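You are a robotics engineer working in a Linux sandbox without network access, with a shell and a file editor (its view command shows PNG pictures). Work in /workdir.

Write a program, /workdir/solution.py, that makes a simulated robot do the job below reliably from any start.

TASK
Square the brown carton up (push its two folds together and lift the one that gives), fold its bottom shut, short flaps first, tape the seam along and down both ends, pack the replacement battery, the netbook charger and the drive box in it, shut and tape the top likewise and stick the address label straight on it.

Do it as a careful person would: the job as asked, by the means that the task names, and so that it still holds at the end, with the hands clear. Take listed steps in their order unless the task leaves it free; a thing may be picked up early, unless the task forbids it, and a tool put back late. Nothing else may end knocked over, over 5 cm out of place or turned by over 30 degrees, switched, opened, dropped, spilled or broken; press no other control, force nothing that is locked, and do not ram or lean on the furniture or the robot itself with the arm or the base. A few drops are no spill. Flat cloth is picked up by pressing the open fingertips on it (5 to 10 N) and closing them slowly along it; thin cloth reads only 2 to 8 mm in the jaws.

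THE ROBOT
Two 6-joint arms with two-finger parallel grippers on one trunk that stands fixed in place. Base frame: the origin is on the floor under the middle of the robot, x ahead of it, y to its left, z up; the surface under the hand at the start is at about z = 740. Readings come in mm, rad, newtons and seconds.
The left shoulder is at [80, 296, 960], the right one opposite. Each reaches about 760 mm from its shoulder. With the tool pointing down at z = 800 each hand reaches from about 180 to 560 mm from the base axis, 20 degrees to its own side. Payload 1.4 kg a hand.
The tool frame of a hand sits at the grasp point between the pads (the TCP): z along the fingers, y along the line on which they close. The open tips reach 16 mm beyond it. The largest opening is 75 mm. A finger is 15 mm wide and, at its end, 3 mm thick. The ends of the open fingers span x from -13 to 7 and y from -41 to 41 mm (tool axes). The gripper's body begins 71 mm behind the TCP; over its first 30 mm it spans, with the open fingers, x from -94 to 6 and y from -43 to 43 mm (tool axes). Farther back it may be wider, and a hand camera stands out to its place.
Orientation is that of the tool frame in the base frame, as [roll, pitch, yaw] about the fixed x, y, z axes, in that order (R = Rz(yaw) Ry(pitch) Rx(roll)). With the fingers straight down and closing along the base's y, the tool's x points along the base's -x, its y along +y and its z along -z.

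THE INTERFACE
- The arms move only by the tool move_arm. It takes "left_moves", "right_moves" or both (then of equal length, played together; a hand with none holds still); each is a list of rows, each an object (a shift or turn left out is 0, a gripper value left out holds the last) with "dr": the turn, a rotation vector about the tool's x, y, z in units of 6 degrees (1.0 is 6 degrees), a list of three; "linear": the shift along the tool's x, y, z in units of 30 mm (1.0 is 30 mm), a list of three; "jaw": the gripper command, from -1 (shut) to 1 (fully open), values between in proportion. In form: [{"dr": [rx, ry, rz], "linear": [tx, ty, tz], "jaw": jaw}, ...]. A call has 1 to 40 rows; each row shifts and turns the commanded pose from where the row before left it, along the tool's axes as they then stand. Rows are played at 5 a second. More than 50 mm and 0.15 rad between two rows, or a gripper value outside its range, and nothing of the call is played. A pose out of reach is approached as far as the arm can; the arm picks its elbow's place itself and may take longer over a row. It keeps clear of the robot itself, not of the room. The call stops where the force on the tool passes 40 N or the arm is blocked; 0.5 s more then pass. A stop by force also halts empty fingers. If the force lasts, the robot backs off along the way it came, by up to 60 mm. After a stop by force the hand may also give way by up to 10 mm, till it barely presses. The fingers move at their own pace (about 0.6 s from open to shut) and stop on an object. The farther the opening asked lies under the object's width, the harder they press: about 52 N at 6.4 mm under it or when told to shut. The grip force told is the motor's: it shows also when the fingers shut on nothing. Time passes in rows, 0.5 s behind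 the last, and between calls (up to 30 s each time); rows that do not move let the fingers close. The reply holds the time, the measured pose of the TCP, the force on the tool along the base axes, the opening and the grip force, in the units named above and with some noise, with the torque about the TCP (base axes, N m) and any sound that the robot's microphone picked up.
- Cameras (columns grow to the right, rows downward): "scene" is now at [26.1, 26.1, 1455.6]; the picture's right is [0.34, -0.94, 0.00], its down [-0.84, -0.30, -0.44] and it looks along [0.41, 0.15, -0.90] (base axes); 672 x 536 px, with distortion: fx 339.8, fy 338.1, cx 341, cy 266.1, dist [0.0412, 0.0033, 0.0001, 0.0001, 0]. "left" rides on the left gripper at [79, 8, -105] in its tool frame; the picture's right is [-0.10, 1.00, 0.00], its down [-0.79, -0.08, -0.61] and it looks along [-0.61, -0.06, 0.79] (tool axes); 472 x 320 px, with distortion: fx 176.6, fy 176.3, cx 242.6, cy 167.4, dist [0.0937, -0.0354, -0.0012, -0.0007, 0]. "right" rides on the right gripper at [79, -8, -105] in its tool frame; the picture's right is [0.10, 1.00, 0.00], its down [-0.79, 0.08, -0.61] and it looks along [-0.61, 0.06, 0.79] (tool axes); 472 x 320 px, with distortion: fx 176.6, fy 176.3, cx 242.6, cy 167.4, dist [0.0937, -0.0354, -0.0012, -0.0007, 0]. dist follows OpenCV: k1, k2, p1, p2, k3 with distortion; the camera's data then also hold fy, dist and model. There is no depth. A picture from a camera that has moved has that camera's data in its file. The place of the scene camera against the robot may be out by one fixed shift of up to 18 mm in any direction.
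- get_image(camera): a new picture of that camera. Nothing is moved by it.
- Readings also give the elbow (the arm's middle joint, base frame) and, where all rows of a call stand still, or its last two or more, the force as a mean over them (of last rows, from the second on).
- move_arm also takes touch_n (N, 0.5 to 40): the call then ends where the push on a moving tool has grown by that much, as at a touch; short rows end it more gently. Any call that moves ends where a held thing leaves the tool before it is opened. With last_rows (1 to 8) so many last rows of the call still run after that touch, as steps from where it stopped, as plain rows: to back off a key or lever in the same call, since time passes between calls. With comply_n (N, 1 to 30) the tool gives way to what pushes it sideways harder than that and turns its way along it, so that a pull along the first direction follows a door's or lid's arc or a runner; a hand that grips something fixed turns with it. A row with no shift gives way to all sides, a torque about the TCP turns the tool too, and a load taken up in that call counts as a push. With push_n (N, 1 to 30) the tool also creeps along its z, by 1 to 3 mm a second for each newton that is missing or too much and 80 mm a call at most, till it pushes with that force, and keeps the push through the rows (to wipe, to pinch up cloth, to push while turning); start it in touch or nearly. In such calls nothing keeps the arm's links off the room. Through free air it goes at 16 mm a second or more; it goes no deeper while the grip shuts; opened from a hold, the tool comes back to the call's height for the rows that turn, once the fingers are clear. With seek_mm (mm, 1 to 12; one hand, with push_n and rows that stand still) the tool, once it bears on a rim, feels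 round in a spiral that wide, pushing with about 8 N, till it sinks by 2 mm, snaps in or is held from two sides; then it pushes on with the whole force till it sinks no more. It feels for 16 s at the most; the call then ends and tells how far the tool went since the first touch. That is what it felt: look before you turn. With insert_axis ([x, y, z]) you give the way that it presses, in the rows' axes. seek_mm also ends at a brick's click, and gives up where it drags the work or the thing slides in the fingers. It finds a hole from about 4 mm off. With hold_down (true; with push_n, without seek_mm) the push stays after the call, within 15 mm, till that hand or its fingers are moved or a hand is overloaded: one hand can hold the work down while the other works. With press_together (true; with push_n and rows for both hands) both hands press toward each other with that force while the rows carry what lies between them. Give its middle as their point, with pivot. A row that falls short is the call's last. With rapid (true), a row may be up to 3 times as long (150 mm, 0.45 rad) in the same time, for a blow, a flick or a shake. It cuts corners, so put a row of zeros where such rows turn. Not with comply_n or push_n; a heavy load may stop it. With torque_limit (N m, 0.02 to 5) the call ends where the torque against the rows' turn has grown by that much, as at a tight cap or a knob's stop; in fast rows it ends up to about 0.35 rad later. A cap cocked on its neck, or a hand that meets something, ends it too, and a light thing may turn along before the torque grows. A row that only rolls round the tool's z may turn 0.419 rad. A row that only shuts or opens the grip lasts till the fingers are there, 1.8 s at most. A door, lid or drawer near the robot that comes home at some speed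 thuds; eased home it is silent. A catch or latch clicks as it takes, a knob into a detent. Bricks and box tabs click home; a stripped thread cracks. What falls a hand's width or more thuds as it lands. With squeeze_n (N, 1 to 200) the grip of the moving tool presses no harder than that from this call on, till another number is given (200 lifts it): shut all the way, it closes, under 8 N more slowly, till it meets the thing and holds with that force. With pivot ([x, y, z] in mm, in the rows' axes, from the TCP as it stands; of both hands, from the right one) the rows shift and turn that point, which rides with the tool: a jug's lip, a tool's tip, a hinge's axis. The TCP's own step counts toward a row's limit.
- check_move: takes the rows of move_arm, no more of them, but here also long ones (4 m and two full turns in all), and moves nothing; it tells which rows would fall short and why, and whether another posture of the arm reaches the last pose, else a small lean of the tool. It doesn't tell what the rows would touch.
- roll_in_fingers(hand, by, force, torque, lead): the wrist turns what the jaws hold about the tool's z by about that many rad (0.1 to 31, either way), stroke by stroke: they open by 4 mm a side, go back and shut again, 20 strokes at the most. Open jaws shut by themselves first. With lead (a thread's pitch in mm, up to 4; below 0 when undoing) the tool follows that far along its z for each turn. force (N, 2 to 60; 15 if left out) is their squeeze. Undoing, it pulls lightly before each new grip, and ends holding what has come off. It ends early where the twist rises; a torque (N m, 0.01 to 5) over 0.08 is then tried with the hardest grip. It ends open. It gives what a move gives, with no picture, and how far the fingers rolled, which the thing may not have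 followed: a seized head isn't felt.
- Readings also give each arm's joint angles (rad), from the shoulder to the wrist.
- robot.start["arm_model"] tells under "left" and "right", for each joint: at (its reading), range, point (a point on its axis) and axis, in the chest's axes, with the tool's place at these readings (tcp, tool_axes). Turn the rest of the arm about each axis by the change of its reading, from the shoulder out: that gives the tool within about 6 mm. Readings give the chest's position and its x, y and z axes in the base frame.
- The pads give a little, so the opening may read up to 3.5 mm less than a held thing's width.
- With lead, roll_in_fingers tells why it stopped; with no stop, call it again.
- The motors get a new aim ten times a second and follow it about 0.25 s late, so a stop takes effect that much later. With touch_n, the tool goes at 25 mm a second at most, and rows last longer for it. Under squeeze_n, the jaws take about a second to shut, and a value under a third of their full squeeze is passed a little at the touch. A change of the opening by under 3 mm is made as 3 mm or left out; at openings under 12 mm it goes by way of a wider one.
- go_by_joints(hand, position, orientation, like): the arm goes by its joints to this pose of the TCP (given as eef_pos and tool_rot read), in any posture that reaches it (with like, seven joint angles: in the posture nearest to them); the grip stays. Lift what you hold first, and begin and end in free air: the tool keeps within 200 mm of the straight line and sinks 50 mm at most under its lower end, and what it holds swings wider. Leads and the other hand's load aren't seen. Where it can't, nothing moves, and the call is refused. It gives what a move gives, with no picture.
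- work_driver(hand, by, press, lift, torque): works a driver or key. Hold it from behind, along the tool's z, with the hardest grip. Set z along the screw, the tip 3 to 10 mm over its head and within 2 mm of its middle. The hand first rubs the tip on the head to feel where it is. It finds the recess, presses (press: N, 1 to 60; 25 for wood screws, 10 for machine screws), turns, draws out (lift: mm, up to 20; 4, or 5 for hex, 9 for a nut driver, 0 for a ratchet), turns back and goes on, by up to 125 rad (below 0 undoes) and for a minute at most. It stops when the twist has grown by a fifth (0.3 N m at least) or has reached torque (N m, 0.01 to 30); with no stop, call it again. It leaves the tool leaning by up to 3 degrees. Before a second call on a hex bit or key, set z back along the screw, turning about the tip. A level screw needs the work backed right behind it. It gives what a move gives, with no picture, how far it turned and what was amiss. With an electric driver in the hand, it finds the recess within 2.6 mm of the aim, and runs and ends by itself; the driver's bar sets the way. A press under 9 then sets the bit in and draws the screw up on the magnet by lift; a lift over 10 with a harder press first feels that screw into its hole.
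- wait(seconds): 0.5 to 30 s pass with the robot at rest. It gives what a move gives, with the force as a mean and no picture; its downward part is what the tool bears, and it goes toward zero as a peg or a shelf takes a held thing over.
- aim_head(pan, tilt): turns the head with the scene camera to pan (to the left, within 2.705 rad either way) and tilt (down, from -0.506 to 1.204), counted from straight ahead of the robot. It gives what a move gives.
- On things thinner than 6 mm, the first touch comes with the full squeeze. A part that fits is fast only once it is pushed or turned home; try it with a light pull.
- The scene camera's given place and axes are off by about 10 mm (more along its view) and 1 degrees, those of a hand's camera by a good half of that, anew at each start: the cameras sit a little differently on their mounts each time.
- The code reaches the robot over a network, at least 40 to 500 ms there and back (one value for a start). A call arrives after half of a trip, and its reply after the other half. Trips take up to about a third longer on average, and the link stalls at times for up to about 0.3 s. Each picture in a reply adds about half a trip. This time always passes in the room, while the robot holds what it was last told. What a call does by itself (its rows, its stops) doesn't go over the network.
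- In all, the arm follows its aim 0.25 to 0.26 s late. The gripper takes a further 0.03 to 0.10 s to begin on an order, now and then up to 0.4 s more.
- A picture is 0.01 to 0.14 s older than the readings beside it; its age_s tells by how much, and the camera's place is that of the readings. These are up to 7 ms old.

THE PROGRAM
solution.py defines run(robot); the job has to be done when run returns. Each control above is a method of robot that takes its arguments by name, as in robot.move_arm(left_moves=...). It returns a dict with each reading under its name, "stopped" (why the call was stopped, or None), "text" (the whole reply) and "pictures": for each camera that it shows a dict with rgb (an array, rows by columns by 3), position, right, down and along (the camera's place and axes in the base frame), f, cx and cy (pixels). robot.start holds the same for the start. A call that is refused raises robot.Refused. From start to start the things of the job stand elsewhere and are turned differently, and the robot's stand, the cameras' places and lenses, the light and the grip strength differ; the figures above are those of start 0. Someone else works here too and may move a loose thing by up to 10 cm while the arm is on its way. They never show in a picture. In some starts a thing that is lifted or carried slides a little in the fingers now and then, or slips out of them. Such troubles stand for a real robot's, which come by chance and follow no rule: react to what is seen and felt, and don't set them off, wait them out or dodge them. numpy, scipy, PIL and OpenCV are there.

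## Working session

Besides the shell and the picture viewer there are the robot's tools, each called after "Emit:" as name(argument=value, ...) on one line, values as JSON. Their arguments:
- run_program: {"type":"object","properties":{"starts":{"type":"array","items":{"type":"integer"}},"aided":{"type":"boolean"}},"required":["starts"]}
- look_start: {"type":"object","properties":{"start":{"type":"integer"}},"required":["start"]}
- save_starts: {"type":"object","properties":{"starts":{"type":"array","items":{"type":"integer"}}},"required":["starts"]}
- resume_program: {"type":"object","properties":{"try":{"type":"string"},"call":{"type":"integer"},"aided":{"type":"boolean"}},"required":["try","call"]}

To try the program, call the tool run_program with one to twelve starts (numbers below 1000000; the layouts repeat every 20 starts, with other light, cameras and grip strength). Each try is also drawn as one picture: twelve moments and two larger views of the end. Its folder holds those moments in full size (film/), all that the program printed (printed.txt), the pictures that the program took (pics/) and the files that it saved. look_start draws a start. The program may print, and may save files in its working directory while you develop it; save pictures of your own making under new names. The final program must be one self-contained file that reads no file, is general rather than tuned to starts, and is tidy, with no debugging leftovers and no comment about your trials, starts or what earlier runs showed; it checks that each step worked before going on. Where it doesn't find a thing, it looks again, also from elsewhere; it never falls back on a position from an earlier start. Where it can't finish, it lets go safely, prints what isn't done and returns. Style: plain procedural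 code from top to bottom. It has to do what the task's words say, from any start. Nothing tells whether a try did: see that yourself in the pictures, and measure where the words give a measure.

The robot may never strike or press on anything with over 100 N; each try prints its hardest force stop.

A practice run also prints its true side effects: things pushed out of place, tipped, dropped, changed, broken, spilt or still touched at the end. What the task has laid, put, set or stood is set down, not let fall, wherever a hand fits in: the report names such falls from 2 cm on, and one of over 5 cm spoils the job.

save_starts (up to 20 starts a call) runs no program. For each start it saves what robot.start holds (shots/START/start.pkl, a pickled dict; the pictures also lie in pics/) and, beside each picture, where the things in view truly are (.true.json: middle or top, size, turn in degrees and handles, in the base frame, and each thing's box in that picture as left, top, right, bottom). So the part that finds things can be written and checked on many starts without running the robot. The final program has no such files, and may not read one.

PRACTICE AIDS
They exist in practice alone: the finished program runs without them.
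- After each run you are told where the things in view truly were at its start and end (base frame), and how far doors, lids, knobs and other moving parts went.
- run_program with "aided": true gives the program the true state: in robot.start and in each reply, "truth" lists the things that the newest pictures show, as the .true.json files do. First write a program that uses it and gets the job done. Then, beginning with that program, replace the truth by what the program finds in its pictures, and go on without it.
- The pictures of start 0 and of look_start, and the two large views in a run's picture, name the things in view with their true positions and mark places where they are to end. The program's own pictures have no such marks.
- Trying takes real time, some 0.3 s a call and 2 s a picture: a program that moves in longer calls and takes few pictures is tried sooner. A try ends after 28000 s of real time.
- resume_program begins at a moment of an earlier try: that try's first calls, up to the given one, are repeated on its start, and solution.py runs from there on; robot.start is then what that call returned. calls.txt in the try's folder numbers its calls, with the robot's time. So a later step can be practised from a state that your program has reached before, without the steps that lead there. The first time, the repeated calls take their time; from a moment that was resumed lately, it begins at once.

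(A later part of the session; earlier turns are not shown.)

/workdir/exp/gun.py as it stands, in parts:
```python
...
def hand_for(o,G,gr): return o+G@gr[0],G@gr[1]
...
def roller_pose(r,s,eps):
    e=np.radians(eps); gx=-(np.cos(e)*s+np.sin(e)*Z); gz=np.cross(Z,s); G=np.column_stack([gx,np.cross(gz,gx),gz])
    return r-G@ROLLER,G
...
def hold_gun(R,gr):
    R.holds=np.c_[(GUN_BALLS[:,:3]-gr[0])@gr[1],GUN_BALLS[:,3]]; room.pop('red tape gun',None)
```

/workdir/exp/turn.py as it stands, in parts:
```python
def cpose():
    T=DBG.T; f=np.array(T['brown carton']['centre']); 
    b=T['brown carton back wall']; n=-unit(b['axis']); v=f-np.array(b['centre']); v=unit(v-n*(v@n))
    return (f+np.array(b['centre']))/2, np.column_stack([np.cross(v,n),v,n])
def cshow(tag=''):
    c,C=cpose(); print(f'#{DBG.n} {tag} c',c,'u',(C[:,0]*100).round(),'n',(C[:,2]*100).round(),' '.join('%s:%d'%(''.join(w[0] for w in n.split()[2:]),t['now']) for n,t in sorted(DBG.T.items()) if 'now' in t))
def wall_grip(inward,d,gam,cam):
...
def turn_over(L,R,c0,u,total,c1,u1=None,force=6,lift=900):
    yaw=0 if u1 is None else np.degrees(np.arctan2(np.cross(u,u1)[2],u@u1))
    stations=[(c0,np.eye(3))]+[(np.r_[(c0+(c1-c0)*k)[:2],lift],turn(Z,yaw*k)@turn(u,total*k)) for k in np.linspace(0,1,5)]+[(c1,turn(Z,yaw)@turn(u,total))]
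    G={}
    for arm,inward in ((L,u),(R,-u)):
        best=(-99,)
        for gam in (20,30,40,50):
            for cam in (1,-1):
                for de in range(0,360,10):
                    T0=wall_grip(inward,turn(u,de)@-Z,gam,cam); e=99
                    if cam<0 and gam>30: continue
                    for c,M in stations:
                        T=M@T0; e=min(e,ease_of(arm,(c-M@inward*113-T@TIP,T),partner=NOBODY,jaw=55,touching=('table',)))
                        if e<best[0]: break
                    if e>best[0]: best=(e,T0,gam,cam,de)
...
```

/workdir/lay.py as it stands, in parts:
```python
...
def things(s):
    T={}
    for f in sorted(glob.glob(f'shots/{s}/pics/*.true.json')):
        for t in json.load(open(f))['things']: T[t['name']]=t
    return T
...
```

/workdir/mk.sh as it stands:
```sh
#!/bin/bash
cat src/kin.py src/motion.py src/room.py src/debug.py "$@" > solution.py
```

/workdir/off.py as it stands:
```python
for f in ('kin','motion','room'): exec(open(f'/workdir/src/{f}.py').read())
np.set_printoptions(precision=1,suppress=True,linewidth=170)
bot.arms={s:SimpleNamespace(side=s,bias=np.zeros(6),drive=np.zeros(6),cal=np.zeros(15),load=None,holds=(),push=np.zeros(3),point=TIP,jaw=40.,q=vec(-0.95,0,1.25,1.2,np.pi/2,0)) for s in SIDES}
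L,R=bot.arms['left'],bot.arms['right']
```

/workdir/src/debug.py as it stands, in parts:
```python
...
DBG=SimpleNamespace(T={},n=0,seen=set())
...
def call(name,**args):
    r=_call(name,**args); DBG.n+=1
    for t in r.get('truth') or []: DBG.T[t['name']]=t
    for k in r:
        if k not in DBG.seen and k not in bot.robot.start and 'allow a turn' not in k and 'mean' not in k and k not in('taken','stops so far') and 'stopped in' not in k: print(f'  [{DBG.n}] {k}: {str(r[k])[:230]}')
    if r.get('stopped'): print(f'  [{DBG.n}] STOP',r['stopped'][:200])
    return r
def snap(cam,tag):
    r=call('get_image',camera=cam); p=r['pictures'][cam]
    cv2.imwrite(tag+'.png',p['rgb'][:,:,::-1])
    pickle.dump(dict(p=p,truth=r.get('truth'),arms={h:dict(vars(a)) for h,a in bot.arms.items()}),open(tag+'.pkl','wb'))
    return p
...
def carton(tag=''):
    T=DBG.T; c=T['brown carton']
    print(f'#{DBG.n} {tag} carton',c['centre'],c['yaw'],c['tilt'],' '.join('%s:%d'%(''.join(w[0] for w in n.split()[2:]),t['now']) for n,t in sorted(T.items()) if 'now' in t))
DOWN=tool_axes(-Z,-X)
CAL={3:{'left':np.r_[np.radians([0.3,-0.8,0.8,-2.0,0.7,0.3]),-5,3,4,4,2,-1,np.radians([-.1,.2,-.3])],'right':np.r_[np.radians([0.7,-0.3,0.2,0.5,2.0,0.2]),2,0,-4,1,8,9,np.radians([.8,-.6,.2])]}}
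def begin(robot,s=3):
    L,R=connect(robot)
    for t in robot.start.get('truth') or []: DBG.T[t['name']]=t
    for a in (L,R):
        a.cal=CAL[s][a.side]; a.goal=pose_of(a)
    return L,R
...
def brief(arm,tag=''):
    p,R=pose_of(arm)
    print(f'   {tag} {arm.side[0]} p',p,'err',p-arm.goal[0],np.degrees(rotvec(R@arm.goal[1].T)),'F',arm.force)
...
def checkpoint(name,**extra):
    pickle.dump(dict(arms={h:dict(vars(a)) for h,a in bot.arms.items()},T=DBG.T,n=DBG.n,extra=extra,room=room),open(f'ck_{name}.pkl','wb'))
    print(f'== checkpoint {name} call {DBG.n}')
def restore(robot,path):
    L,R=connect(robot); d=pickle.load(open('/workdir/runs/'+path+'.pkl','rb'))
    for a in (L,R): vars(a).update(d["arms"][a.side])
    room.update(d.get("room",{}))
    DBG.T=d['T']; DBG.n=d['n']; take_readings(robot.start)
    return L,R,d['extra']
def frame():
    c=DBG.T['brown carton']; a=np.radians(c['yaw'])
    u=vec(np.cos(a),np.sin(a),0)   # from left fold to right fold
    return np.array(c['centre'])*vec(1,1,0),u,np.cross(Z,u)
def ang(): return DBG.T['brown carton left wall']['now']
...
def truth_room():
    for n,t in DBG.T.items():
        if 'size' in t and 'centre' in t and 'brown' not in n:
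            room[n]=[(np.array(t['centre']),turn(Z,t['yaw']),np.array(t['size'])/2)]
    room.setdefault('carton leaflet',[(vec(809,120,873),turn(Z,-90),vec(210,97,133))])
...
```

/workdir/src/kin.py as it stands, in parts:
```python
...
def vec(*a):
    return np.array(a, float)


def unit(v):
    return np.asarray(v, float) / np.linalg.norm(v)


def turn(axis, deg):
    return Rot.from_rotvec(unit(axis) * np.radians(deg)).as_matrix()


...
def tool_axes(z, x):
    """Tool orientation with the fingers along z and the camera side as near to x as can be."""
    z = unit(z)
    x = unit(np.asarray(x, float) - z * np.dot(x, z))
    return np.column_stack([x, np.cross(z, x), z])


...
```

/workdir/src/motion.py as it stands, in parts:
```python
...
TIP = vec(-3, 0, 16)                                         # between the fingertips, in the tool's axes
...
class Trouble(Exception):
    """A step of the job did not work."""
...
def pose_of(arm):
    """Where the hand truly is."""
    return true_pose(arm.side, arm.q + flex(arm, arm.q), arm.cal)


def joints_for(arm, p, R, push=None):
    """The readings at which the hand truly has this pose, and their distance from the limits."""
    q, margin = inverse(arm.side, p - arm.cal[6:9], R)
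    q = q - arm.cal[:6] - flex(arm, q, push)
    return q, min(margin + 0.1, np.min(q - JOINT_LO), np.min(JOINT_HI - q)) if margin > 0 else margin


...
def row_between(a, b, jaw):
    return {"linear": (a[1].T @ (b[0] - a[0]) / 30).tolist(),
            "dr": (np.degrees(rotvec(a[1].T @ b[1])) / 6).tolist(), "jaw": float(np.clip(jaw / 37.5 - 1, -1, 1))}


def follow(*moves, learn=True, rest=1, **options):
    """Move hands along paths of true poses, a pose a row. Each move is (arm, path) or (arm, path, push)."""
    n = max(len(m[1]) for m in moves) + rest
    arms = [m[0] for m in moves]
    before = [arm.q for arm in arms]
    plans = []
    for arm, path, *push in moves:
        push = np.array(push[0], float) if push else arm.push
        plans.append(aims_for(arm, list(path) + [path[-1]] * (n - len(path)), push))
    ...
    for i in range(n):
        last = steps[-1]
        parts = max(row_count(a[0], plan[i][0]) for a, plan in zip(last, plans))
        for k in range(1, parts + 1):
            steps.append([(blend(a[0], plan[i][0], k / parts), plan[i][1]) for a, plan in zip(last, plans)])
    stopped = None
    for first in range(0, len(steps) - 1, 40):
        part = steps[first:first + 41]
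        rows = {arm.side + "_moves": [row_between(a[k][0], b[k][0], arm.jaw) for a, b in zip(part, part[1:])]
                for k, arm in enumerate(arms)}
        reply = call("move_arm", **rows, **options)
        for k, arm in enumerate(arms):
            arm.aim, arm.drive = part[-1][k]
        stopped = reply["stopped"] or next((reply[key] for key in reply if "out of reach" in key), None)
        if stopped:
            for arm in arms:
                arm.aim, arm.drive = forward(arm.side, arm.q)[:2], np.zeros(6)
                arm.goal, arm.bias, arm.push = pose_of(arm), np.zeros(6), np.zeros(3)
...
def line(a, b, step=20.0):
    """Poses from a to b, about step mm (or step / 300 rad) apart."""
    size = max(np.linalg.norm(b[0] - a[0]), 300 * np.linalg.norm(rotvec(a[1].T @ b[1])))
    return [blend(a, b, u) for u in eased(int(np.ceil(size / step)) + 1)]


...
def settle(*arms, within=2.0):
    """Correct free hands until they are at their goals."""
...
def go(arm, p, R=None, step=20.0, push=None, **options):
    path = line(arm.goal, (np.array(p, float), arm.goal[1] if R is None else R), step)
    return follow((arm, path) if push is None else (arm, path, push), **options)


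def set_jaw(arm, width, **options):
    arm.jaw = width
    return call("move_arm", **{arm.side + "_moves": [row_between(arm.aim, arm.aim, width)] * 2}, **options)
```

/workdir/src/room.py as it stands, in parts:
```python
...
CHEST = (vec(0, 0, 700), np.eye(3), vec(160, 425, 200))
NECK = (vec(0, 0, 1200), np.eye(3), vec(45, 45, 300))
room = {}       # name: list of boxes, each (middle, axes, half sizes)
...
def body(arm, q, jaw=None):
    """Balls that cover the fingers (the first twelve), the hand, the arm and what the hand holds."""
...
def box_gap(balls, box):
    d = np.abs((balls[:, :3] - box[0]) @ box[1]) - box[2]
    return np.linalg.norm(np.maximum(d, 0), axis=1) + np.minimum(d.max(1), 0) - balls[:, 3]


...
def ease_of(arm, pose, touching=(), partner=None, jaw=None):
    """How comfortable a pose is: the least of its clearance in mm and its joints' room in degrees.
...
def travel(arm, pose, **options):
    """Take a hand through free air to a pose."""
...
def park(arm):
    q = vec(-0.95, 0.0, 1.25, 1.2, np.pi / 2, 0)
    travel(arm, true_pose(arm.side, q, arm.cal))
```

```bash
cd /workdir && python cal2.py 2>&1 | grep -E "^(14|3) |baseT\+c " | cut -c1-220; python -c "
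from lay import *
T=things(14)
for n in T:
    if 'size' in T[n] and 'centre' in T[n]: print(n,T[n]['centre'],T[n]['yaw'])"
```

```text
14 left
  baseT+c      71 [-0.3 -0.5  1.3  3.7  0.4 -1.1] [-1.  6.  2.] [-0.3  0.1  1.1] B [0. 0. 0.] [19. -2. -0.  0.  0.  0.] [ 0.06 -0.07  0.93 -0.27]
14 right
  baseT+c      73 [-0.4  0.1  1.2  0.1 -0.1 -1.1] [-12.   0.  -2.] [ 0.2 -0.1 -1.1] B [0. 0. 0.] [3. 1. 3. 0. 0. 0.] [ 0.01 -0.12  0.85  0.05]
3 left
  baseT+c      61 [ 0.3 -0.8  0.8 -2.   0.7  0.6] [ 4.  2. -1.] [-0.1  0.2 -0.6] B [0. 0. 0.] [-5.  3.  4.  0.  0.  0.] [ 0.07 -0.01  0.77  0.08]
3 right
  baseT+c      79 [ 0.7 -0.3  0.2  0.5  2.   0.5] [1. 8. 9.] [ 0.8 -0.6  0.5] B [0. 0. 0.] [ 2. -0. -4.  0.  0.  0.] [ 0.03 -0.07  0.67 -0.35]
brown carton [320.0, 70.0, 742.0] -90.0
replacement battery [511.0, 298.0, 749.0] -144.0
netbook charger [235.0, 308.0, 754.0] 162.0
drive box [510.0, 169.0, 751.0] -165.0
address label [550.0, -90.0, 815.0] -90.0
red tape gun [364.0, -306.0, 769.0] 10.0
label feeder [576.0, -90.0, 777.0] -90.0
```

```bash
cd /workdir && python - <<'EOF'
s=open('src/debug.py').read()
s=s.replace("def begin(robot,s=3):","CAL[14]={'left':np.r_[np.radians([-.3,-.5,1.3,3.7,.4,-1.1]),19,-2,0,-1,6,2,np.radians([-.3,.1,1.1])],'right':np.r_[np.radians([-.4,.1,1.2,.1,-.1,-1.1]),3,1,3,-12,0,-2,np.radians([.2,-.1,-1.1])]}\ndef begin(robot,s=3):")
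open('src/debug.py','w').write(s)
EOF
cat > exp/sq2.py <<'EOF'
def tz(a): return (pose_of(a)[0]+pose_of(a)[1]@vec(-3,0,16))[2]
def square(L,R):
    call('aim_head',pan=0,tilt=1.0); call('get_image',camera='scene'); truth_room()
    for a in (L,R): park(a)
    call('get_image',camera='scene'); truth_room()
    L.jaw,R.jaw=0,50
    c,u,w=frame(); D=tool_axes(-Z,-w)
    RL=turn(w,-30)@D; edge=vec(-3,25*np.sign(u@D[:,1]),16); R.point=edge
    def right(p,tilt=18): T=turn(w,tilt)@D; return p-T@edge,T
    def left(p): return p-RL@TIP,RL
    def both(pl,pr,step=8,fl=0*Z,fr=0*Z,hold=0,**k):
        return follow((L,line(L.goal,left(pl),step)+[left(pl)]*hold,fl),(R,line(R.goal,right(pr),step)+[right(pr)]*hold,fr),**k)
    pl=c-u*113+Z*741; pr=c+u*250+Z*741
    travel(L,left(pl+Z*25-u*6)); travel(R,right(pr+Z*25+u*6)); settle(L,R)
    both(pl-Z*9-u*6,pr-Z*9+u*6,5,learn=False,rest=2)
    zl,zr=tz(L),(pose_of(R)[0]+pose_of(R)[1]@edge)[2]
    pl=pl+Z*(zl-741+1.5); pr=pr+Z*(zr-741+8)
    both(pl-u*7+Z*3,pr+u*7+Z*3,3,learn=False); 
    both(pl-u*6,pr+u*6,3,learn=False); settle(R,L,within=1.0)
    both(pl,pr,3,u*6,-u*6,3,learn=False); print('heights',zl,zr,tz(L)-zl,(pose_of(R)[0]+pose_of(R)[1]@edge)[2]-zr)
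    both(pl,pr,3,u*20,-u*20,3,learn=False)
    both(pl,pr+Z*10,3,u*20,-u*20,3,learn=False); carton('lift')
    if ang()<4: raise Trouble('flat')
    A=c+u*110+Z*(zr+2); F=c-u*110+Z*(zr+2)
    def arc(th):
        h=A+140*(u*np.cos(np.radians(th))+Z*np.sin(np.radians(th)))
        return right(h+u*np.interp(th,[0,90],[0,3])-Z*np.interp(th,[20,90],[0,4]),np.interp(th,[20,90],[18,3])), unit(F-h)
    last=7
    for th,f in ((15,14),(25,8),(45,6),(70,5),(90,5),(100,6)):
        path=[arc(t)[0] for t in np.arange(last+2.5,th+.1,2.5)]; last=th
        d=arc(th)[1]
        if th>80: d=unit(d-Z*(0.6 if th==90 else 2))
        follow((L,[L.goal]*len(path),u*f*(-d@u)),(R,path,d*f),learn=False); carton('th%d'%th); brief(R)
    go(L,L.goal[0]-u*25+Z*40,push=0*Z,learn=False); go(L,L.goal[0]-u*90+Z*90); carton('left away'); 
    for th in (115,138):
        path=[arc(t)[0] for t in np.arange(last+2.5,th+.1,2.5)]; last=th
        follow((R,path,-Z*5),learn=False); carton('th%d'%th); brief(R)
    call('wait',seconds=3)
    follow((R,[arc(t)[0] for t in np.arange(135,92,-2.5)],-Z*1),learn=False); carton('back')
    go(R,R.goal[0]+u*15+Z*40,push=0*Z,learn=False); R.point=TIP; carton('off')
EOF
cat > exp/e26.py <<'EOF'
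def run(robot):
    L,R=begin(robot,14); square(L,R); call('get_image',camera='scene'); checkpoint('a')
    c,C=cpose(); u=unit(C[:,0]*vec(1,1,0))
    turn_over(L,R,c,u,-90,vec(360,0,856),-Y,force=8)
    snap('scene','s1'); checkpoint('b')
EOF
sed -i 's/for gam in (20,30,40,50):/for gam in (20,30,40):/' exp/turn.py
./mk.sh exp/sq2.py exp/turn.py exp/e26.py
```

```text
(no output)
```

Emit:
run_program(starts=[14], aided=true)

```text
start 14: the program crashed; ended at 49 s after 21 calls; force stops 0; side effects: spares carton is still touched; spares carton back is still touched; picture: runs/029_start14/film.png
truly, at the start (base frame, mm): brown carton middle [320.0, 70.0, 742.0], turned -90.0 degrees; replacement battery middle [511.0, 298.0, 749.0], turned -144.0 degrees; brown carton inside top [280.0, 70.0, 813.0], turned -90.0 degrees; netbook charger middle [235.0, 308.0, 754.0], turned 162.0 degrees; drive box middle [510.0, 169.0, 751.0], turned -165.0 degrees; address label middle [550.0, -90.0, 815.0], turned -90.0 degrees; brown carton back bottom flap middle [239.0, -70.0, 751.0], turned to 0.0 degrees (shut 90.0, open 0.0); brown carton back wall middle [320.0, -70.0, 751.0], turned to 178.0 degrees (shut 90.0, open 0.0); brown carton front bottom flap middle [239.0, 70.0, 742.0], turned to 0.0 degrees (shut 90.0, open 0.0); brown carton left wall middle [320.0, 110.0, 748.0], turned to 2.0 degrees (shut 90.0, open 0.0); brown carton back top flap middle [401.0, -70.0, 751.0], turned to 0.0 degrees (shut 90.0, open 0.0); brown carton left bottom flap middle [243.0, 110.0, 748.0], turned to 0.0 degrees (shut 90.0, open 0.0); brown carton left top flap middle [397.0, 110.0, 748.0], turned to 0.0 degrees (shut 90.0, open 0.0); brown carton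 front top flap middle [401.0, 70.0, 742.0], turned to 0.0 degrees (shut 90.0, open 0.0); red tape gun middle [364.0, -306.0, 769.0], turned 10.0 degrees; label feeder middle [576.0, -90.0, 777.0], turned -90.0 degrees
truly, at the end (base frame, mm): brown carton middle [319.0, 73.0, 742.0], turned -90.0 degrees; replacement battery middle [511.0, 298.0, 749.0], turned -144.0 degrees; brown carton inside top [279.0, 73.0, 814.0], turned -90.0 degrees; netbook charger middle [235.0, 308.0, 754.0], turned 162.0 degrees; drive box middle [510.0, 169.0, 751.0], turned -165.0 degrees; address label middle [550.0, -90.0, 815.0], turned -90.0 degrees; brown carton right wall middle [319.0, -107.0, 746.0], turned to 3.9 degrees (shut 90.0, open 0.0); brown carton left wall middle [319.0, 113.0, 750.0], turned to 3.9 degrees (shut 90.0, open 0.0); brown carton right top flap middle [397.0, -107.0, 746.0], turned to -0.0 degrees (shut 90.0, open 0.0); brown carton back wall middle [319.0, -67.0, 755.0], turned to 176.1 degrees (shut 90.0, open 0.0); brown carton right bottom flap middle [242.0, -107.0, 746.0], turned to -0.0 degrees (shut 90.0, open 0.0); brown carton left top flap middle [396.0, 113.0, 750.0], turned to 0.0 degrees (shut 90.0, open 0.0); brown carton left bottom flap middle [242.0, 113.0, 750.0], turned to 0.0 degrees (shut 90.0, open 0.0); brown carton back top flap middle [400.0, -67.0, 755.0], turned to 0.0 degrees (shut 90.0, open 0.0); brown carton back bottom flap middle [238.0, -67.0, 755.0], turned to 0.0 degrees (shut 90.0, open 0.0); brown carton front top flap middle [400.0, 73.0, 742.0], turned to 0.0 degrees (shut 90.0, open 0.0)
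truly, parts that move: brown carton back bottom flap turns from 90 (shut) to 0 (open) degrees: 0 at the start, 0 to 0 on the way, 0 at the end; brown carton back wall turns from 90 (shut) to 0 (open) degrees: 178 at the start, 176.1 to 178 on the way, 176.1 at the end; brown carton front bottom flap turns from 90 (shut) to 0 (open) degrees: 0 at the start, 0 to 0 on the way, 0 at the end; brown carton left wall turns from 90 (shut) to 0 (open) degrees: 2 at the start, 2 to 3.9 on the way, 3.9 at the end; brown carton back top flap turns from 90 (shut) to 0 (open) degrees: 0 at the start, 0 to 0 on the way, 0 at the end; brown carton left bottom flap turns from 90 (shut) to 0 (open) degrees: 0 at the start, 0 to 0 on the way, 0 at the end; brown carton left top flap turns from 90 (shut) to 0 (open) degrees: 0 at the start, 0 to 0 on the way, 0 at the end; brown carton front top flap turns from 90 (shut) to 0 (open) degrees: 0 at the start, 0 to 0 on the way, 0 at the end
heights 740.7941765579001 739.2612098714745 3.1397638735663804 9.935689317324886
#21 lift carton [319.0, 73.0, 742.0] -90.0 0 bbf:0 btf:0 bw:176 fbf:0 ftf:0 lbf:0 ltf:0 lw:3
Traceback (most recent call last):
  File "solution.py", line 600, in run
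    L,R=begin(robot,14); square(L,R); call('get_image',camera='scene'); checkpoint('a')
                         ~~~~~~^^^^^
  File "solution.py", line 541, in square
    if ang()<4: raise Trouble('flat')
                ^^^^^^^^^^^^^^^^^^^^^
<run_path>.Trouble: flat
```

```bash
cd /workdir && python - <<'EOF'
s=open('exp/sq2.py').read()
s=s.replace("""    both(pl,pr+Z*10,3,u*20,-u*20,3,learn=False); carton('lift')
    if ang()<4: raise Trouble('flat')""","""    for h in (10,20): both(pl,pr+Z*h,3,u*21,-u*21,3,learn=False); carton('lift'); brief(R)
    if ang()<5: raise Trouble('flat')""").replace("last=7","last=10")
open('exp/sq2.py','w').write(s)
s=open('src/debug.py').read()
s=s.replace("""' '.join('%s:%d'%(''.join(w[0] for w in n.split()[2:]),t['now']) for n,t in sorted(T.items()) if 'now' in t))""","""angles())
def angles(): return ' '.join('%s:%d'%(''.join(w[0] for w in n.split()[2:]),t['now']) for n,t in sorted(DBG.T.items()) if 'now' in t and abs(t['now'])>2.5 and not n.endswith(('back wall','right wall')))""")
open('src/debug.py','w').write(s)
s=open('exp/turn.py').read()
s=s.replace("""' '.join('%s:%d'%(''.join(w[0] for w in n.split()[2:]),t['now']) for n,t in sorted(DBG.T.items()) if 'now' in t))""","angles())")
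open('exp/turn.py','w').write(s)
EOF
./mk.sh exp/sq2.py exp/turn.py exp/e26.py
```

```text
(no output)
```

Emit:
run_program(starts=[14], aided=true)

```text
start 14: the program ran to its end; ended at 124 s after 54 calls; force stops 0; side effects: spares carton left is still touched; picture: runs/030_start14/film.png
truly, at the start (base frame, mm): brown carton middle [320.0, 70.0, 742.0], turned -90.0 degrees; replacement battery middle [511.0, 298.0, 749.0], turned -144.0 degrees; brown carton inside top [280.0, 70.0, 813.0], turned -90.0 degrees; netbook charger middle [235.0, 308.0, 754.0], turned 162.0 degrees; drive box middle [510.0, 169.0, 751.0], turned -165.0 degrees; address label middle [550.0, -90.0, 815.0], turned -90.0 degrees; brown carton back bottom flap middle [239.0, -70.0, 751.0], turned to 0.0 degrees (shut 90.0, open 0.0); brown carton back wall middle [320.0, -70.0, 751.0], turned to 178.0 degrees (shut 90.0, open 0.0); brown carton front bottom flap middle [239.0, 70.0, 742.0], turned to 0.0 degrees (shut 90.0, open 0.0); brown carton left wall middle [320.0, 110.0, 748.0], turned to 2.0 degrees (shut 90.0, open 0.0); brown carton back top flap middle [401.0, -70.0, 751.0], turned to 0.0 degrees (shut 90.0, open 0.0); brown carton left bottom flap middle [243.0, 110.0, 748.0], turned to 0.0 degrees (shut 90.0, open 0.0); brown carton left top flap middle [397.0, 110.0, 748.0], turned to 0.0 degrees (shut 90.0, open 0.0); brown carton front top flap middle [401.0, 70.0, 742.0], turned to 0.0 degrees (shut 90.0, open 0.0); red tape gun middle [364.0, -306.0, 769.0], turned 10.0 degrees; label feeder middle [576.0, -90.0, 777.0], turned -90.0 degrees
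truly, at the end (base frame, mm): brown carton middle [393.0, 138.0, 754.0], turned -77.0 degrees; replacement battery middle [511.0, 300.0, 749.0], turned -145.0 degrees; brown carton inside top [345.0, 128.0, 819.0], turned -77.0 degrees; netbook charger middle [235.0, 308.0, 754.0], turned 162.0 degrees; drive box middle [511.0, 169.0, 751.0], turned -165.0 degrees; address label middle [550.0, -90.0, 815.0], turned -90.0 degrees; brown carton left wall middle [377.0, 186.0, 791.0], turned to 29.6 degrees (shut 90.0, open 0.0); brown carton left bottom flap middle [302.0, 170.0, 781.0], turned to -1.4 degrees (shut 90.0, open 0.0); brown carton front bottom flap middle [314.0, 121.0, 745.0], turned to 3.5 degrees (shut 90.0, open 0.0); brown carton left top flap middle [452.0, 203.0, 802.0], turned to 0.4 degrees (shut 90.0, open 0.0); brown carton right bottom flap middle [351.0, -47.0, 779.0], turned to 1.1 degrees (shut 90.0, open 0.0); brown carton front top flap middle [472.0, 156.0, 765.0], turned to 1.1 degrees (shut 90.0, open 0.0); brown carton back wall middle [410.0, 18.0, 826.0], turned to 150.4 degrees (shut 90.0, open 0.0); brown carton back bottom flap middle [331.0, 0.0, 815.0], turned to 0.1 degrees (shut 90.0, open 0.0); brown carton right wall middle [426.0, -30.0, 789.0], turned to 29.6 degrees (shut 90.0, open 0.0); red tape gun middle [364.0, -306.0, 769.0], turned 10.0 degrees
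truly, parts that move: brown carton back bottom flap turns from 90 (shut) to 0 (open) degrees: 0 at the start, 0 to 0.1 on the way, 0.1 at the end; brown carton back wall turns from 90 (shut) to 0 (open) degrees: 178 at the start, 45 to 178 on the way, 150.4 at the end; brown carton front bottom flap turns from 90 (shut) to 0 (open) degrees: 0 at the start, 0 to 7.1 on the way, 3.5 at the end; brown carton left wall turns from 90 (shut) to 0 (open) degrees: 2 at the start, 2 to 135 on the way, 29.6 at the end; brown carton back top flap turns from 90 (shut) to 0 (open) degrees: 0 at the start, -0.7 to 0.1 on the way, -0.7 at the end; brown carton left bottom flap turns from 90 (shut) to 0 (open) degrees: 0 at the start, -5 to 1.9 on the way, -1.4 at the end; brown carton left top flap turns from 90 (shut) to 0 (open) degrees: 0 at the start, 0 to 4.1 on the way, 0.4 at the end; brown carton front top flap turns from 90 (shut) to 0 (open) degrees: 0 at the start, 0 to 1.2 on the way, 1.1 at the end
-0.9  0.3] F [ -1.  -22.   -3.1]
#23 th15 carton [324.0, 72.0, 742.0] -88.0 0 lw:13
    r p [ 323.6 -157.9  800. ] err [ 6.6 -1.  -0.6] [-0.  -1.   0.4] F [  0.  -15.8  -3.2]
#24 th25 carton [324.0, 72.0, 742.0] -89.0 0 lw:24
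    r p [ 321.5 -148.5  824.2] err [ 4.5 -0.   1.4] [-0.1 -0.7 -0. ] F [ -0.4 -10.2  -1.2]
#25 th45 carton [324.0, 72.0, 742.0] -90.0 0 lw:44
    r p [ 319.3 -118.9  862.5] err [2.3 0.7 2.5] [ 0.  -0.1 -0.3] F [ 0.1 -7.5 -0.5]
#26 th70 carton [324.0, 71.0, 743.0] -90.0 0 lw:75
    r p [320.2 -56.1 896.5] err [ 3.2 11.3  7.4] [ 2.6 -0.5 -0.3] F [-5.3 -6.8  2.4]
#27 th90 carton [324.0, 71.0, 743.0] -90.0 1 lw:94
    r p [320.5  -8.8 899.7] err [ 3.5 10.1  5.1] [ 2.4 -1.  -0.5] F [-4.6 -6.9  2.3]
#28 th100 carton [323.0, 59.0, 744.0] -91.0 1 ltf:4 lw:105
    r p [318.9   4.5 896.6] err [ 1.9 -1.   4.1] [ 0.2  0.  -0.8] F [-3.1 -7.6  3.6]
#30 left away carton [321.0, 59.0, 742.0] -90.0 0 lw:106
#31 th115 carton [321.0, 59.0, 742.0] -90.0 0 lw:121
    r p [319.2  44.8 880.1] err [ 2.2  4.5 -1.4] [ 0.4 -0.1 -0.5] F [-6.  -5.9  1. ]
#32 th138 carton [322.0, 64.0, 742.0] -90.0 0 lw:135
    r p [320.   77.  859.5] err [ 3.  -7.3 10.2] [-0.9 -0.1 -0.5] F [-4.7 -9.5  7.5]
#34 back carton [317.0, 59.0, 742.0] -89.0 0 lw:99
#35 off carton [317.0, 59.0, 742.0] -89.0 0 lw:90
== checkpoint a call 36
left 12 (20, 1, 50)
right 6 (30, 1, 40)
#43 pre c [317.   59.  813.5] u [   1. -100.    0.] n [100.   1.  -0.] lw:90
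#45 held c [320.   65.5 814. ] u [   2. -100.    1.] n [100.   2.  -0.] lw:90
    l p [316.  191.8 820.1] err [6.7 2.9 1.3] [ 0.4 -1.   0.4] F [-6.8 14.6 26.6]
    r p [304.9 -67.2 821.7] err [-6.6  2.2  0.1] [0.  0.3 1. ] F [ 0.4 -5.7 -5.3]
#46 st0 c [301.5  57.  890. ] u [ 14. -97. -21.] n [80. -1. 61.] lw:58
#47 st1 c [408.5  87.5 849. ] u [ 29. -93. -22.] n [96. 28.  6.] lw:58 rbf:3
#48 st2 c [411.   79.  845.5] u [ 28. -89. -35.] n [96. 28.  6.] lw:50 rbf:2
#49 st3 c [406.   71.5 833.5] u [ 19. -81. -55.] n [98. 18.  7.] lw:41
#50 st4 c [407.   60.  805.5] u [ 23. -69. -69.] n [97. 19. 13.] lw:45
#51 st5 c [404.5  66.5 789.5] u [ 23. -42. -88.] n [96. 22. 15.] fbf:7 lbf:-5 lw:22
    l p [345.6 113.  851.1] err [-19.7 -17.  -11.3] [ 1.7  2.3 -5.2] F [-4.8 -1.2  8.3]
    r p [ 368.7 -115.6  870.9] err [ 0.6 12.8  8.1] [ 1.8 -1.   0.4] F [-4.7  1.8  3.1]
#52 down c [404.5  66.5 789.5] u [ 23. -42. -88.] n [96. 22. 15.] fbf:7 lbf:-5 lw:22
#53 free c [401.5  78.  790. ] u [ 23. -48. -85.] n [97. 22. 14.] fbf:3 lw:29
== checkpoint b call 54
```

```bash
cd /workdir
cat > scan5.py <<'EOF'
exec(open('off.py').read())
NOB=np.array([[0,0,-999,1.]])
def tool(u,psi,al,ro):
    w=np.cross(Z,u); T=tool_axes(w*np.cos(np.radians(al))+u*np.sin(np.radians(al)),u*ro); return turn(u,-psi)@T
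for arm in (L,R):
  print(arm.side)
  for x,y,yaw in ((260,0,-90),(260,0,-70),(260,0,-110),(320,60,-90),(320,-100,-90),(400,0,-90),(400,-100,-70),(480,0,-110)):
    u=turn(Z,yaw)@X; w=np.cross(Z,u); out=[]
    for psi in (0,15,30):
        b=[]
        for al in range(-60,61,15):
            for ro in (1,-1):
              for du in (-50,0,50):
                T=tool(u,psi,al,ro); p=vec(x,y,885)-w*96+u*du
                b.append((round(min(ease_of(arm,(p-T[:,2]*d,T),partner=NOB,jaw=40) for d in (0,50))),al,ro,du))
        out.append(max(b))
    print('  ',x,y,yaw,out)
EOF
python scan5.py
```

```text
left
   260 0 -90 [(-57, 0, 1, -50), (-50, 30, -1, -50), (-36, 45, -1, 0)]
   260 0 -70 [(-55, 45, -1, 50), (-52, 15, 1, -50), (-45, 60, -1, -50)]
   260 0 -110 [(-56, -15, 1, 0), (-49, 30, -1, 50), (-33, 30, -1, 0)]
   320 60 -90 [(-51, 0, 1, 0), (-39, 15, -1, -50), (-19, 30, -1, 0)]
   320 -100 -90 [(-53, 15, 1, 50), (-37, 45, 1, 50), (-23, 60, 1, 50)]
   400 0 -90 [(-54, 0, -1, 0), (-11, 30, 1, 50), (16, 45, -1, 50)]
   400 -100 -70 [(-51, 45, 1, 50), (-8, 15, -1, 50), (18, 45, -1, 50)]
   480 0 -110 [(-42, -30, -1, 0), (30, 45, 1, -50), (54, -15, -1, -50)]
right
   260 0 -90 [(-57, 0, -1, 50), (-50, -30, 1, 50), (-36, -30, 1, 50)]
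   260 0 -70 [(-56, 15, -1, 0), (-49, 0, 1, 50), (-33, -30, 1, 0)]
   260 0 -110 [(-55, -45, 1, -50), (-52, -15, -1, 50), (-45, -60, 1, 50)]
   320 60 -90 [(-53, -15, 1, 0), (-40, -30, -1, 0), (-23, -45, 1, 0)]
   320 -100 -90 [(-51, 0, 1, 50), (-39, 0, 1, 50), (-19, -30, 1, 0)]
   400 0 -90 [(-54, 0, 1, 0), (-11, -30, -1, -50), (16, -45, 1, -50)]
   400 -100 -70 [(-52, -60, 1, 50), (12, -45, -1, 50), (27, -45, -1, 50)]
   480 0 -110 [(-28, -15, 1, -50), (21, -15, 1, -50), (61, -30, 1, -50)]
```

```bash
cd /workdir && python - <<'EOF'
s=open('scan5.py').read()
s=s.replace("for arm in (L,R):","for arm in (R,):").replace("for psi in (0,15,30):","for psi in (40,50,60):").replace("range(-60,61,15)","range(-40,41,10)").replace("-w*96+u*du","-w*96+u*du-Z*9").replace("jaw=40","jaw=75")
open('scan5.py','w').write(s)
EOF
python scan5.py
```

```text
right
   260 0 -90 [(-52, -30, 1, 50), (-45, -30, 1, 50), (-40, 0, 1, 50)]
   260 0 -70 [(-44, -30, 1, 50), (-34, -20, -1, 50), (-27, -30, -1, 50)]
   260 0 -110 [(-49, -10, 1, -50), (-37, -10, 1, -50), (-27, -10, 1, -50)]
   320 60 -90 [(-25, 20, 1, 50), (-24, -40, 1, 50), (-15, -10, 1, 50)]
   320 -100 -90 [(-25, 20, 1, 50), (-21, 30, 1, 50), (-15, -10, 1, 50)]
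   400 0 -90 [(19, 20, 1, 50), (33, -40, 1, 0), (47, 0, 1, 50)]
   400 -100 -70 [(41, -40, -1, 50), (50, -40, -1, 50), (59, -40, -1, 50)]
   480 0 -110 [(80, -40, 1, -50), (89, -30, 1, -50), (104, -30, 1, -50)]
```

```bash
cd /workdir && python lay.py
```

```text
(no output)
```

View /workdir/tmp/m.png

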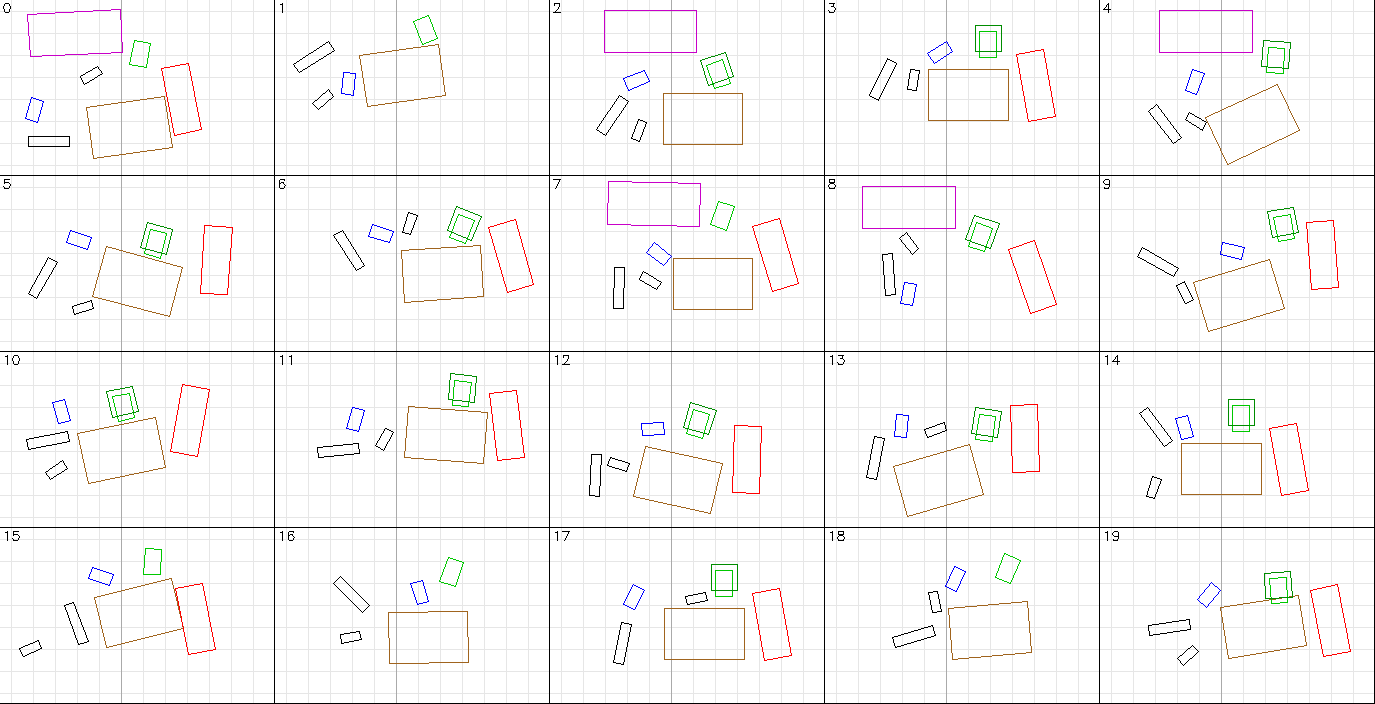

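```bash
cd /workdir && cat > scan6.py <<'EOF'
exec(open('off.py').read()); exec(open('exp/gun.py').read())
K=[(-125,-45,85),(-125,12,80),(-30,12,65),(125,12,38),(125,-50,35),(125,-50,58)]
def grip2(beta,cam,side,gx):
    z=vec(np.sin(np.radians(beta)),0,-side*np.cos(np.radians(beta)))
    return vec(gx,-17.5,0),tool_axes(z,cam*X)
def ev(arm,xc,yc,az,gr):
    s=turn(Z,az)@X; c=vec(xc,yc,0); m=99
    for top in (835,905):
        for k in K:
            q,mm=joints_for(arm,*hand_for(*roller_pose(c+s*k[0]+Z*(top+k[1]),s,k[2]),gr)); m=min(m,np.degrees(mm)*1.5)
            if m<0: return m
            b=body(arm,q); m=min(m,box_gap(b,CHEST).min(),box_gap(b,NECK).min())
    return m
for arm in (R,L):
  for side in (1,-1):
    for cam in (1,-1):
      print(arm.side,'side',side,'cam',cam)
      for xc in (320,380,440):
        res=[]
        for az in range(-180,180,15):
          best=(-99,)
          for beta in (-15,0,15,30,45):
            gr=grip2(beta,cam,side,-55); hold_gun(arm,gr); arm.jaw=22
            for yc in (-120,-40,40,120):
                best=max(best,(round(ev(arm,xc,yc,az,gr)),beta,yc))
          if best[0]>8: res.append('az%d:%d(b%d,y%d)'%((az,)+best))
        if res: print('   ',xc,*res)
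EOF
time python scan6.py
```

```text
right side 1 cam 1
    380 az90:14(b0,y-40) az105:13(b15,y-120)
    440 az75:13(b0,y-120) az90:20(b0,y-120) az105:30(b15,y-120) az120:25(b15,y-120)
right side 1 cam -1
right side -1 cam 1
    320 az-105:15(b45,y-120) az-90:20(b45,y-120) az-75:37(b30,y-40) az-60:25(b45,y40)
    380 az-105:16(b45,y-120) az-90:37(b30,y-120) az-75:43(b30,y-40) az-60:46(b30,y40) az-45:44(b30,y120) az-30:13(b15,y-40)
    440 az-105:22(b30,y-120) az-90:46(b30,y-120) az-75:48(b30,y-40) az-60:58(b15,y40) az-45:59(b15,y120) az-30:39(b0,y40)
right side -1 cam -1
left side 1 cam 1
    320 az60:25(b45,y40) az75:37(b30,y40) az90:20(b45,y120) az105:15(b45,y120)
    380 az30:13(b15,y40) az45:44(b30,y-120) az60:46(b30,y-40) az75:43(b30,y40) az90:37(b30,y120) az105:16(b45,y120)
    440 az30:39(b0,y-40) az45:59(b15,y-120) az60:58(b15,y-40) az75:48(b30,y40) az90:46(b30,y120) az105:22(b30,y120)
left side 1 cam -1
left side -1 cam 1
    380 az-105:13(b15,y120) az-90:14(b0,y40)
    440 az-120:25(b15,y120) az-105:30(b15,y120) az-90:20(b0,y120) az-75:13(b0,y120)
left side -1 cam -1
real	0m7.053s
user	0m6.778s
sys	0m0.043s
```

```bash
cd /workdir
python - <<'EOF'
s=open('/workdir/src/motion.py').read()
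s=s.replace('''def follow(*moves, learn=True, rest=1, **options):''','''def follow(*moves, learn=True, rest=1, ramp=None, **options):''')
s=s.replace('''        rows = {arm.side + "_moves": [row_between(a[k][0], b[k][0], arm.jaw) for a, b in zip(part, part[1:])]
                for k, arm in enumerate(arms)}''','''        jaws = [[arm.jaw if ramp is None else np.interp(first + i, [-1, len(steps) - 2 - rest], [ramp, arm.jaw])
                 for i in range(40)] for arm in arms]
        rows = {arm.side + "_moves": [row_between(a[k][0], b[k][0], jaw) for a, b, jaw in zip(part, part[1:], jaws[k])]
                for k, arm in enumerate(arms)}''')
open('/workdir/src/motion.py','w').write(s)
EOF
cat > exp/fork.py <<'EOF'
def fork_turn(arm,c,u,c1,u1,psi=50,rest_z=856):
    """lying carton, flaps toward -w; stand it up with these flaps on top"""
    w=np.cross(Z,u); H=c-w*45; H[2]=884.5
    room['carton']=[(c,np.column_stack([u,w,Z]),vec(113,116,73))]
    yaw=np.degrees(np.arctan2(np.cross(u,u1)[2],u@u1)); w1=np.cross(Z,u1)
    def tool(u,psi,al,ro): return turn(u,-psi)@tool_axes(np.cross(Z,u)*np.cos(np.radians(al))+u*np.sin(np.radians(al)),u*ro)
    def ab(u,psi): w=np.cross(Z,u); return turn(u,-psi)@w,turn(u,-psi)@Z
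    a,b=ab(u,psi); p1=H-w*14+Z*4-16*a-37.5*b
    H1=c1+w1*71.5; H1[2]=rest_z+45; a1,b1=ab(u1,85); p3=H1-a1*46
    best=(-99,)
    for al in range(-30,31,10):
        for ro in (1,-1):
            e=min(ease_of(arm,P,touching=('carton',),jaw=j) for P,j in (((p1,tool(u,psi,al,ro)),75),((p1-a*50,tool(u,psi,al,ro)),75),((p3+Z*40,tool(u1,85,al,ro)),0)))-abs(al)/4
            if e>best[0]: best=(e,al,ro)
    print(best); al,ro=best[1:]; T=tool(u,psi,al,ro); T1=tool(u1,85,al,ro); arm.jaw=75
    travel(arm,(p1-a*55,T)); settle(arm); go(arm,p1,step=8); settle(arm); cshow('fork'); snap(arm.side,'f0')
    arm.jaw=0; follow((arm,line(arm.goal,(p1+b*36+Z*15,T),7)),ramp=75,learn=False,squeeze_n=25); cshow('closed'); print(arm.width); snap(arm.side,'f1')
    go(arm,arm.goal[0]+Z*50,step=10); cshow('up')
    go(arm,p3+Z*40,T1,step=12); cshow('hang'); print(arm.width); snap('scene','f2')
    go(arm,p3,step=6); cshow('down'); brief(arm)
    set_jaw(arm,30); cshow('open'); go(arm,p3-T1[:,2]*70,step=10); cshow('free')
EOF
cat > exp/e27.py <<'EOF'
def run(robot):
    L,R,_=restore(robot,'015_start3/ck_c'); call('get_image',camera='scene'); truth_room(); cshow('start')
    c,C=cpose(); u=unit(C[:,0]*vec(1,1,0))
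    fork_turn(R,c,u,vec(420,-40,0),-Y)
    park(R); snap('scene','s1'); cshow('end'); checkpoint('a')
EOF
./mk.sh exp/turn.py exp/fork.py exp/e27.py
```

```text
(no output)
```

Emit:
resume_program(try="015_start3", call=37, aided=true)

```text
start 3: the program ran to its end; ended at 111 s after 18 calls; force stops 0; side effects: none; picture: runs/031_start3/film.png
truly, at the start (base frame, mm): brown carton middle [420.0, -30.0, 742.0], turned -90.0 degrees; replacement battery middle [490.0, 289.0, 749.0], turned -27.0 degrees; brown carton inside top [380.0, -30.0, 813.0], turned -90.0 degrees; netbook charger middle [488.0, 151.0, 754.0], turned -9.0 degrees; drive box middle [614.0, 28.0, 751.0], turned 123.0 degrees; address label middle [650.0, -190.0, 815.0], turned -90.0 degrees; brown carton back bottom flap middle [339.0, -170.0, 751.0], turned to 0.0 degrees (shut 90.0, open 0.0); brown carton front bottom flap middle [339.0, -30.0, 742.0], turned to 0.0 degrees (shut 90.0, open 0.0); brown carton back wall middle [420.0, -170.0, 751.0], turned to 178.0 degrees (shut 90.0, open 0.0); brown carton left bottom flap middle [343.0, 10.0, 748.0], turned to 0.0 degrees (shut 90.0, open 0.0); brown carton left wall middle [420.0, 10.0, 748.0], turned to 2.0 degrees (shut 90.0, open 0.0); brown carton back top flap middle [501.0, -170.0, 751.0], turned to 0.0 degrees (shut 90.0, open 0.0); brown carton front top flap middle [501.0, -30.0, 742.0], turned to 0.0 degrees (shut 90.0, open 0.0); brown carton left top flap middle [497.0, 10.0, 748.0], turned to 0.0 degrees (shut 90.0, open 0.0); red tape gun middle [464.0, -406.0, 769.0], turned 10.0 degrees; label feeder middle [676.0, -190.0, 777.0], turned -90.0 degrees
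truly, at the end (base frame, mm): brown carton middle [346.0, -35.0, 856.0], turned -91.0 degrees; replacement battery middle [490.0, 289.0, 749.0], turned -27.0 degrees; brown carton inside top [418.0, -36.0, 896.0], turned -91.0 degrees; netbook charger middle [488.0, 151.0, 754.0], turned -9.0 degrees; drive box middle [614.0, 28.0, 751.0], turned 123.0 degrees; address label middle [650.0, -190.0, 815.0], turned -90.0 degrees; brown carton left bottom flap middle [421.0, 70.0, 934.0], turned to -0.1 degrees (shut 90.0, open 0.0); brown carton left wall middle [421.0, 70.0, 856.0], turned to 85.7 degrees (shut 90.0, open 0.0); brown carton left top flap middle [421.0, 70.0, 779.0], turned to 0.7 degrees (shut 90.0, open 0.0); brown carton front bottom flap middle [347.0, -35.0, 938.0], turned to 0.3 degrees (shut 90.0, open 0.0); brown carton front top flap middle [347.0, -35.0, 775.0], turned to 0.3 degrees (shut 90.0, open 0.0); brown carton back bottom flap middle [489.0, -48.0, 938.0], turned to 1.3 degrees (shut 90.0, open 0.0); folded blue t-shirt middle [413.0, -730.0, 771.0], turned -89.0 degrees; brown carton back wall middle [489.0, -48.0, 856.0], turned to 94.3 degrees (shut 90.0, open 0.0); folded grey t-shirt middle [405.0, -738.0, 750.0], turned -91.0 degrees; brown carton back top flap middle [490.0, -48.0, 775.0], turned to -0.3 degrees (shut 90.0, open 0.0)
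truly, parts that move: brown carton back bottom flap turns from 90 (shut) to 0 (open) degrees: 0 at the start, -11 to 6.2 on the way, 1.3 at the end; brown carton front bottom flap turns from 90 (shut) to 0 (open) degrees: 0 at the start, 0 to 0.3 on the way, 0.3 at the end; brown carton back wall turns from 90 (shut) to 0 (open) degrees: 178 at the start, 88 to 178 on the way, 94.3 at the end; brown carton left bottom flap turns from 90 (shut) to 0 (open) degrees: 0 at the start, -0.1 to 0 on the way, -0.1 at the end; brown carton left wall turns from 90 (shut) to 0 (open) degrees: 2 at the start, 2 to 92 on the way, 85.7 at the end; brown carton back top flap turns from 90 (shut) to 0 (open) degrees: 0 at the start, -1.1 to 0 on the way, -0.3 at the end; brown carton front top flap turns from 90 (shut) to 0 (open) degrees: 0 at the start, 0 to 0.3 on the way, 0.3 at the end; brown carton left top flap turns from 90 (shut) to 0 (open) degrees: 0 at the start, 0 to 0.7 on the way, 0.7 at the end
#38 start c [451.5 -73.5 813.5] u [ 20. -98.   4.] n [98. 20. -0.] lw:92
(np.float64(13.281518080110068), -30, 1)
#44 fork c [451.5 -73.5 813.5] u [ 20. -98.   4.] n [98. 20. -0.] lw:92
#46 closed c [465.5 -68.5 828. ] u [ 15. -99.  -2.] n [ 98.  15. -15.] lw:89
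27.3
#48 up c [432.5 -67.  858. ] u [ 12. -99.  -6.] n [ 83.  13. -55.] bbf:-11 lw:86
#49 hang c [404.5 -47.  867. ] u [  -4. -100.    8.] n [   3.   -8. -100.] lw:89
2.8
#51 down c [425.  -33.5 856. ] u [   1. -100.    0.] n [  -0.   -0. -100.] bbf:6 lw:90
    r p [490.6 -37.8 962.9] err [ 3.1  2.2 16.1] [ 2.2 -2.3  0.3] F [6.2 3.2 7.5]
#52 open c [425.  -33.5 856. ] u [   1. -100.    0.] n [  -0.   -0. -100.] lw:90
#53 free c [417.5 -41.5 856. ] u [  -9. -100.    0.] n [  -0.   -0. -100.] lw:85
#55 end c [417.5 -41.5 856. ] u [  -9. -100.    0.] n [  -0.   -0. -100.] lw:85
== checkpoint a call 55
```

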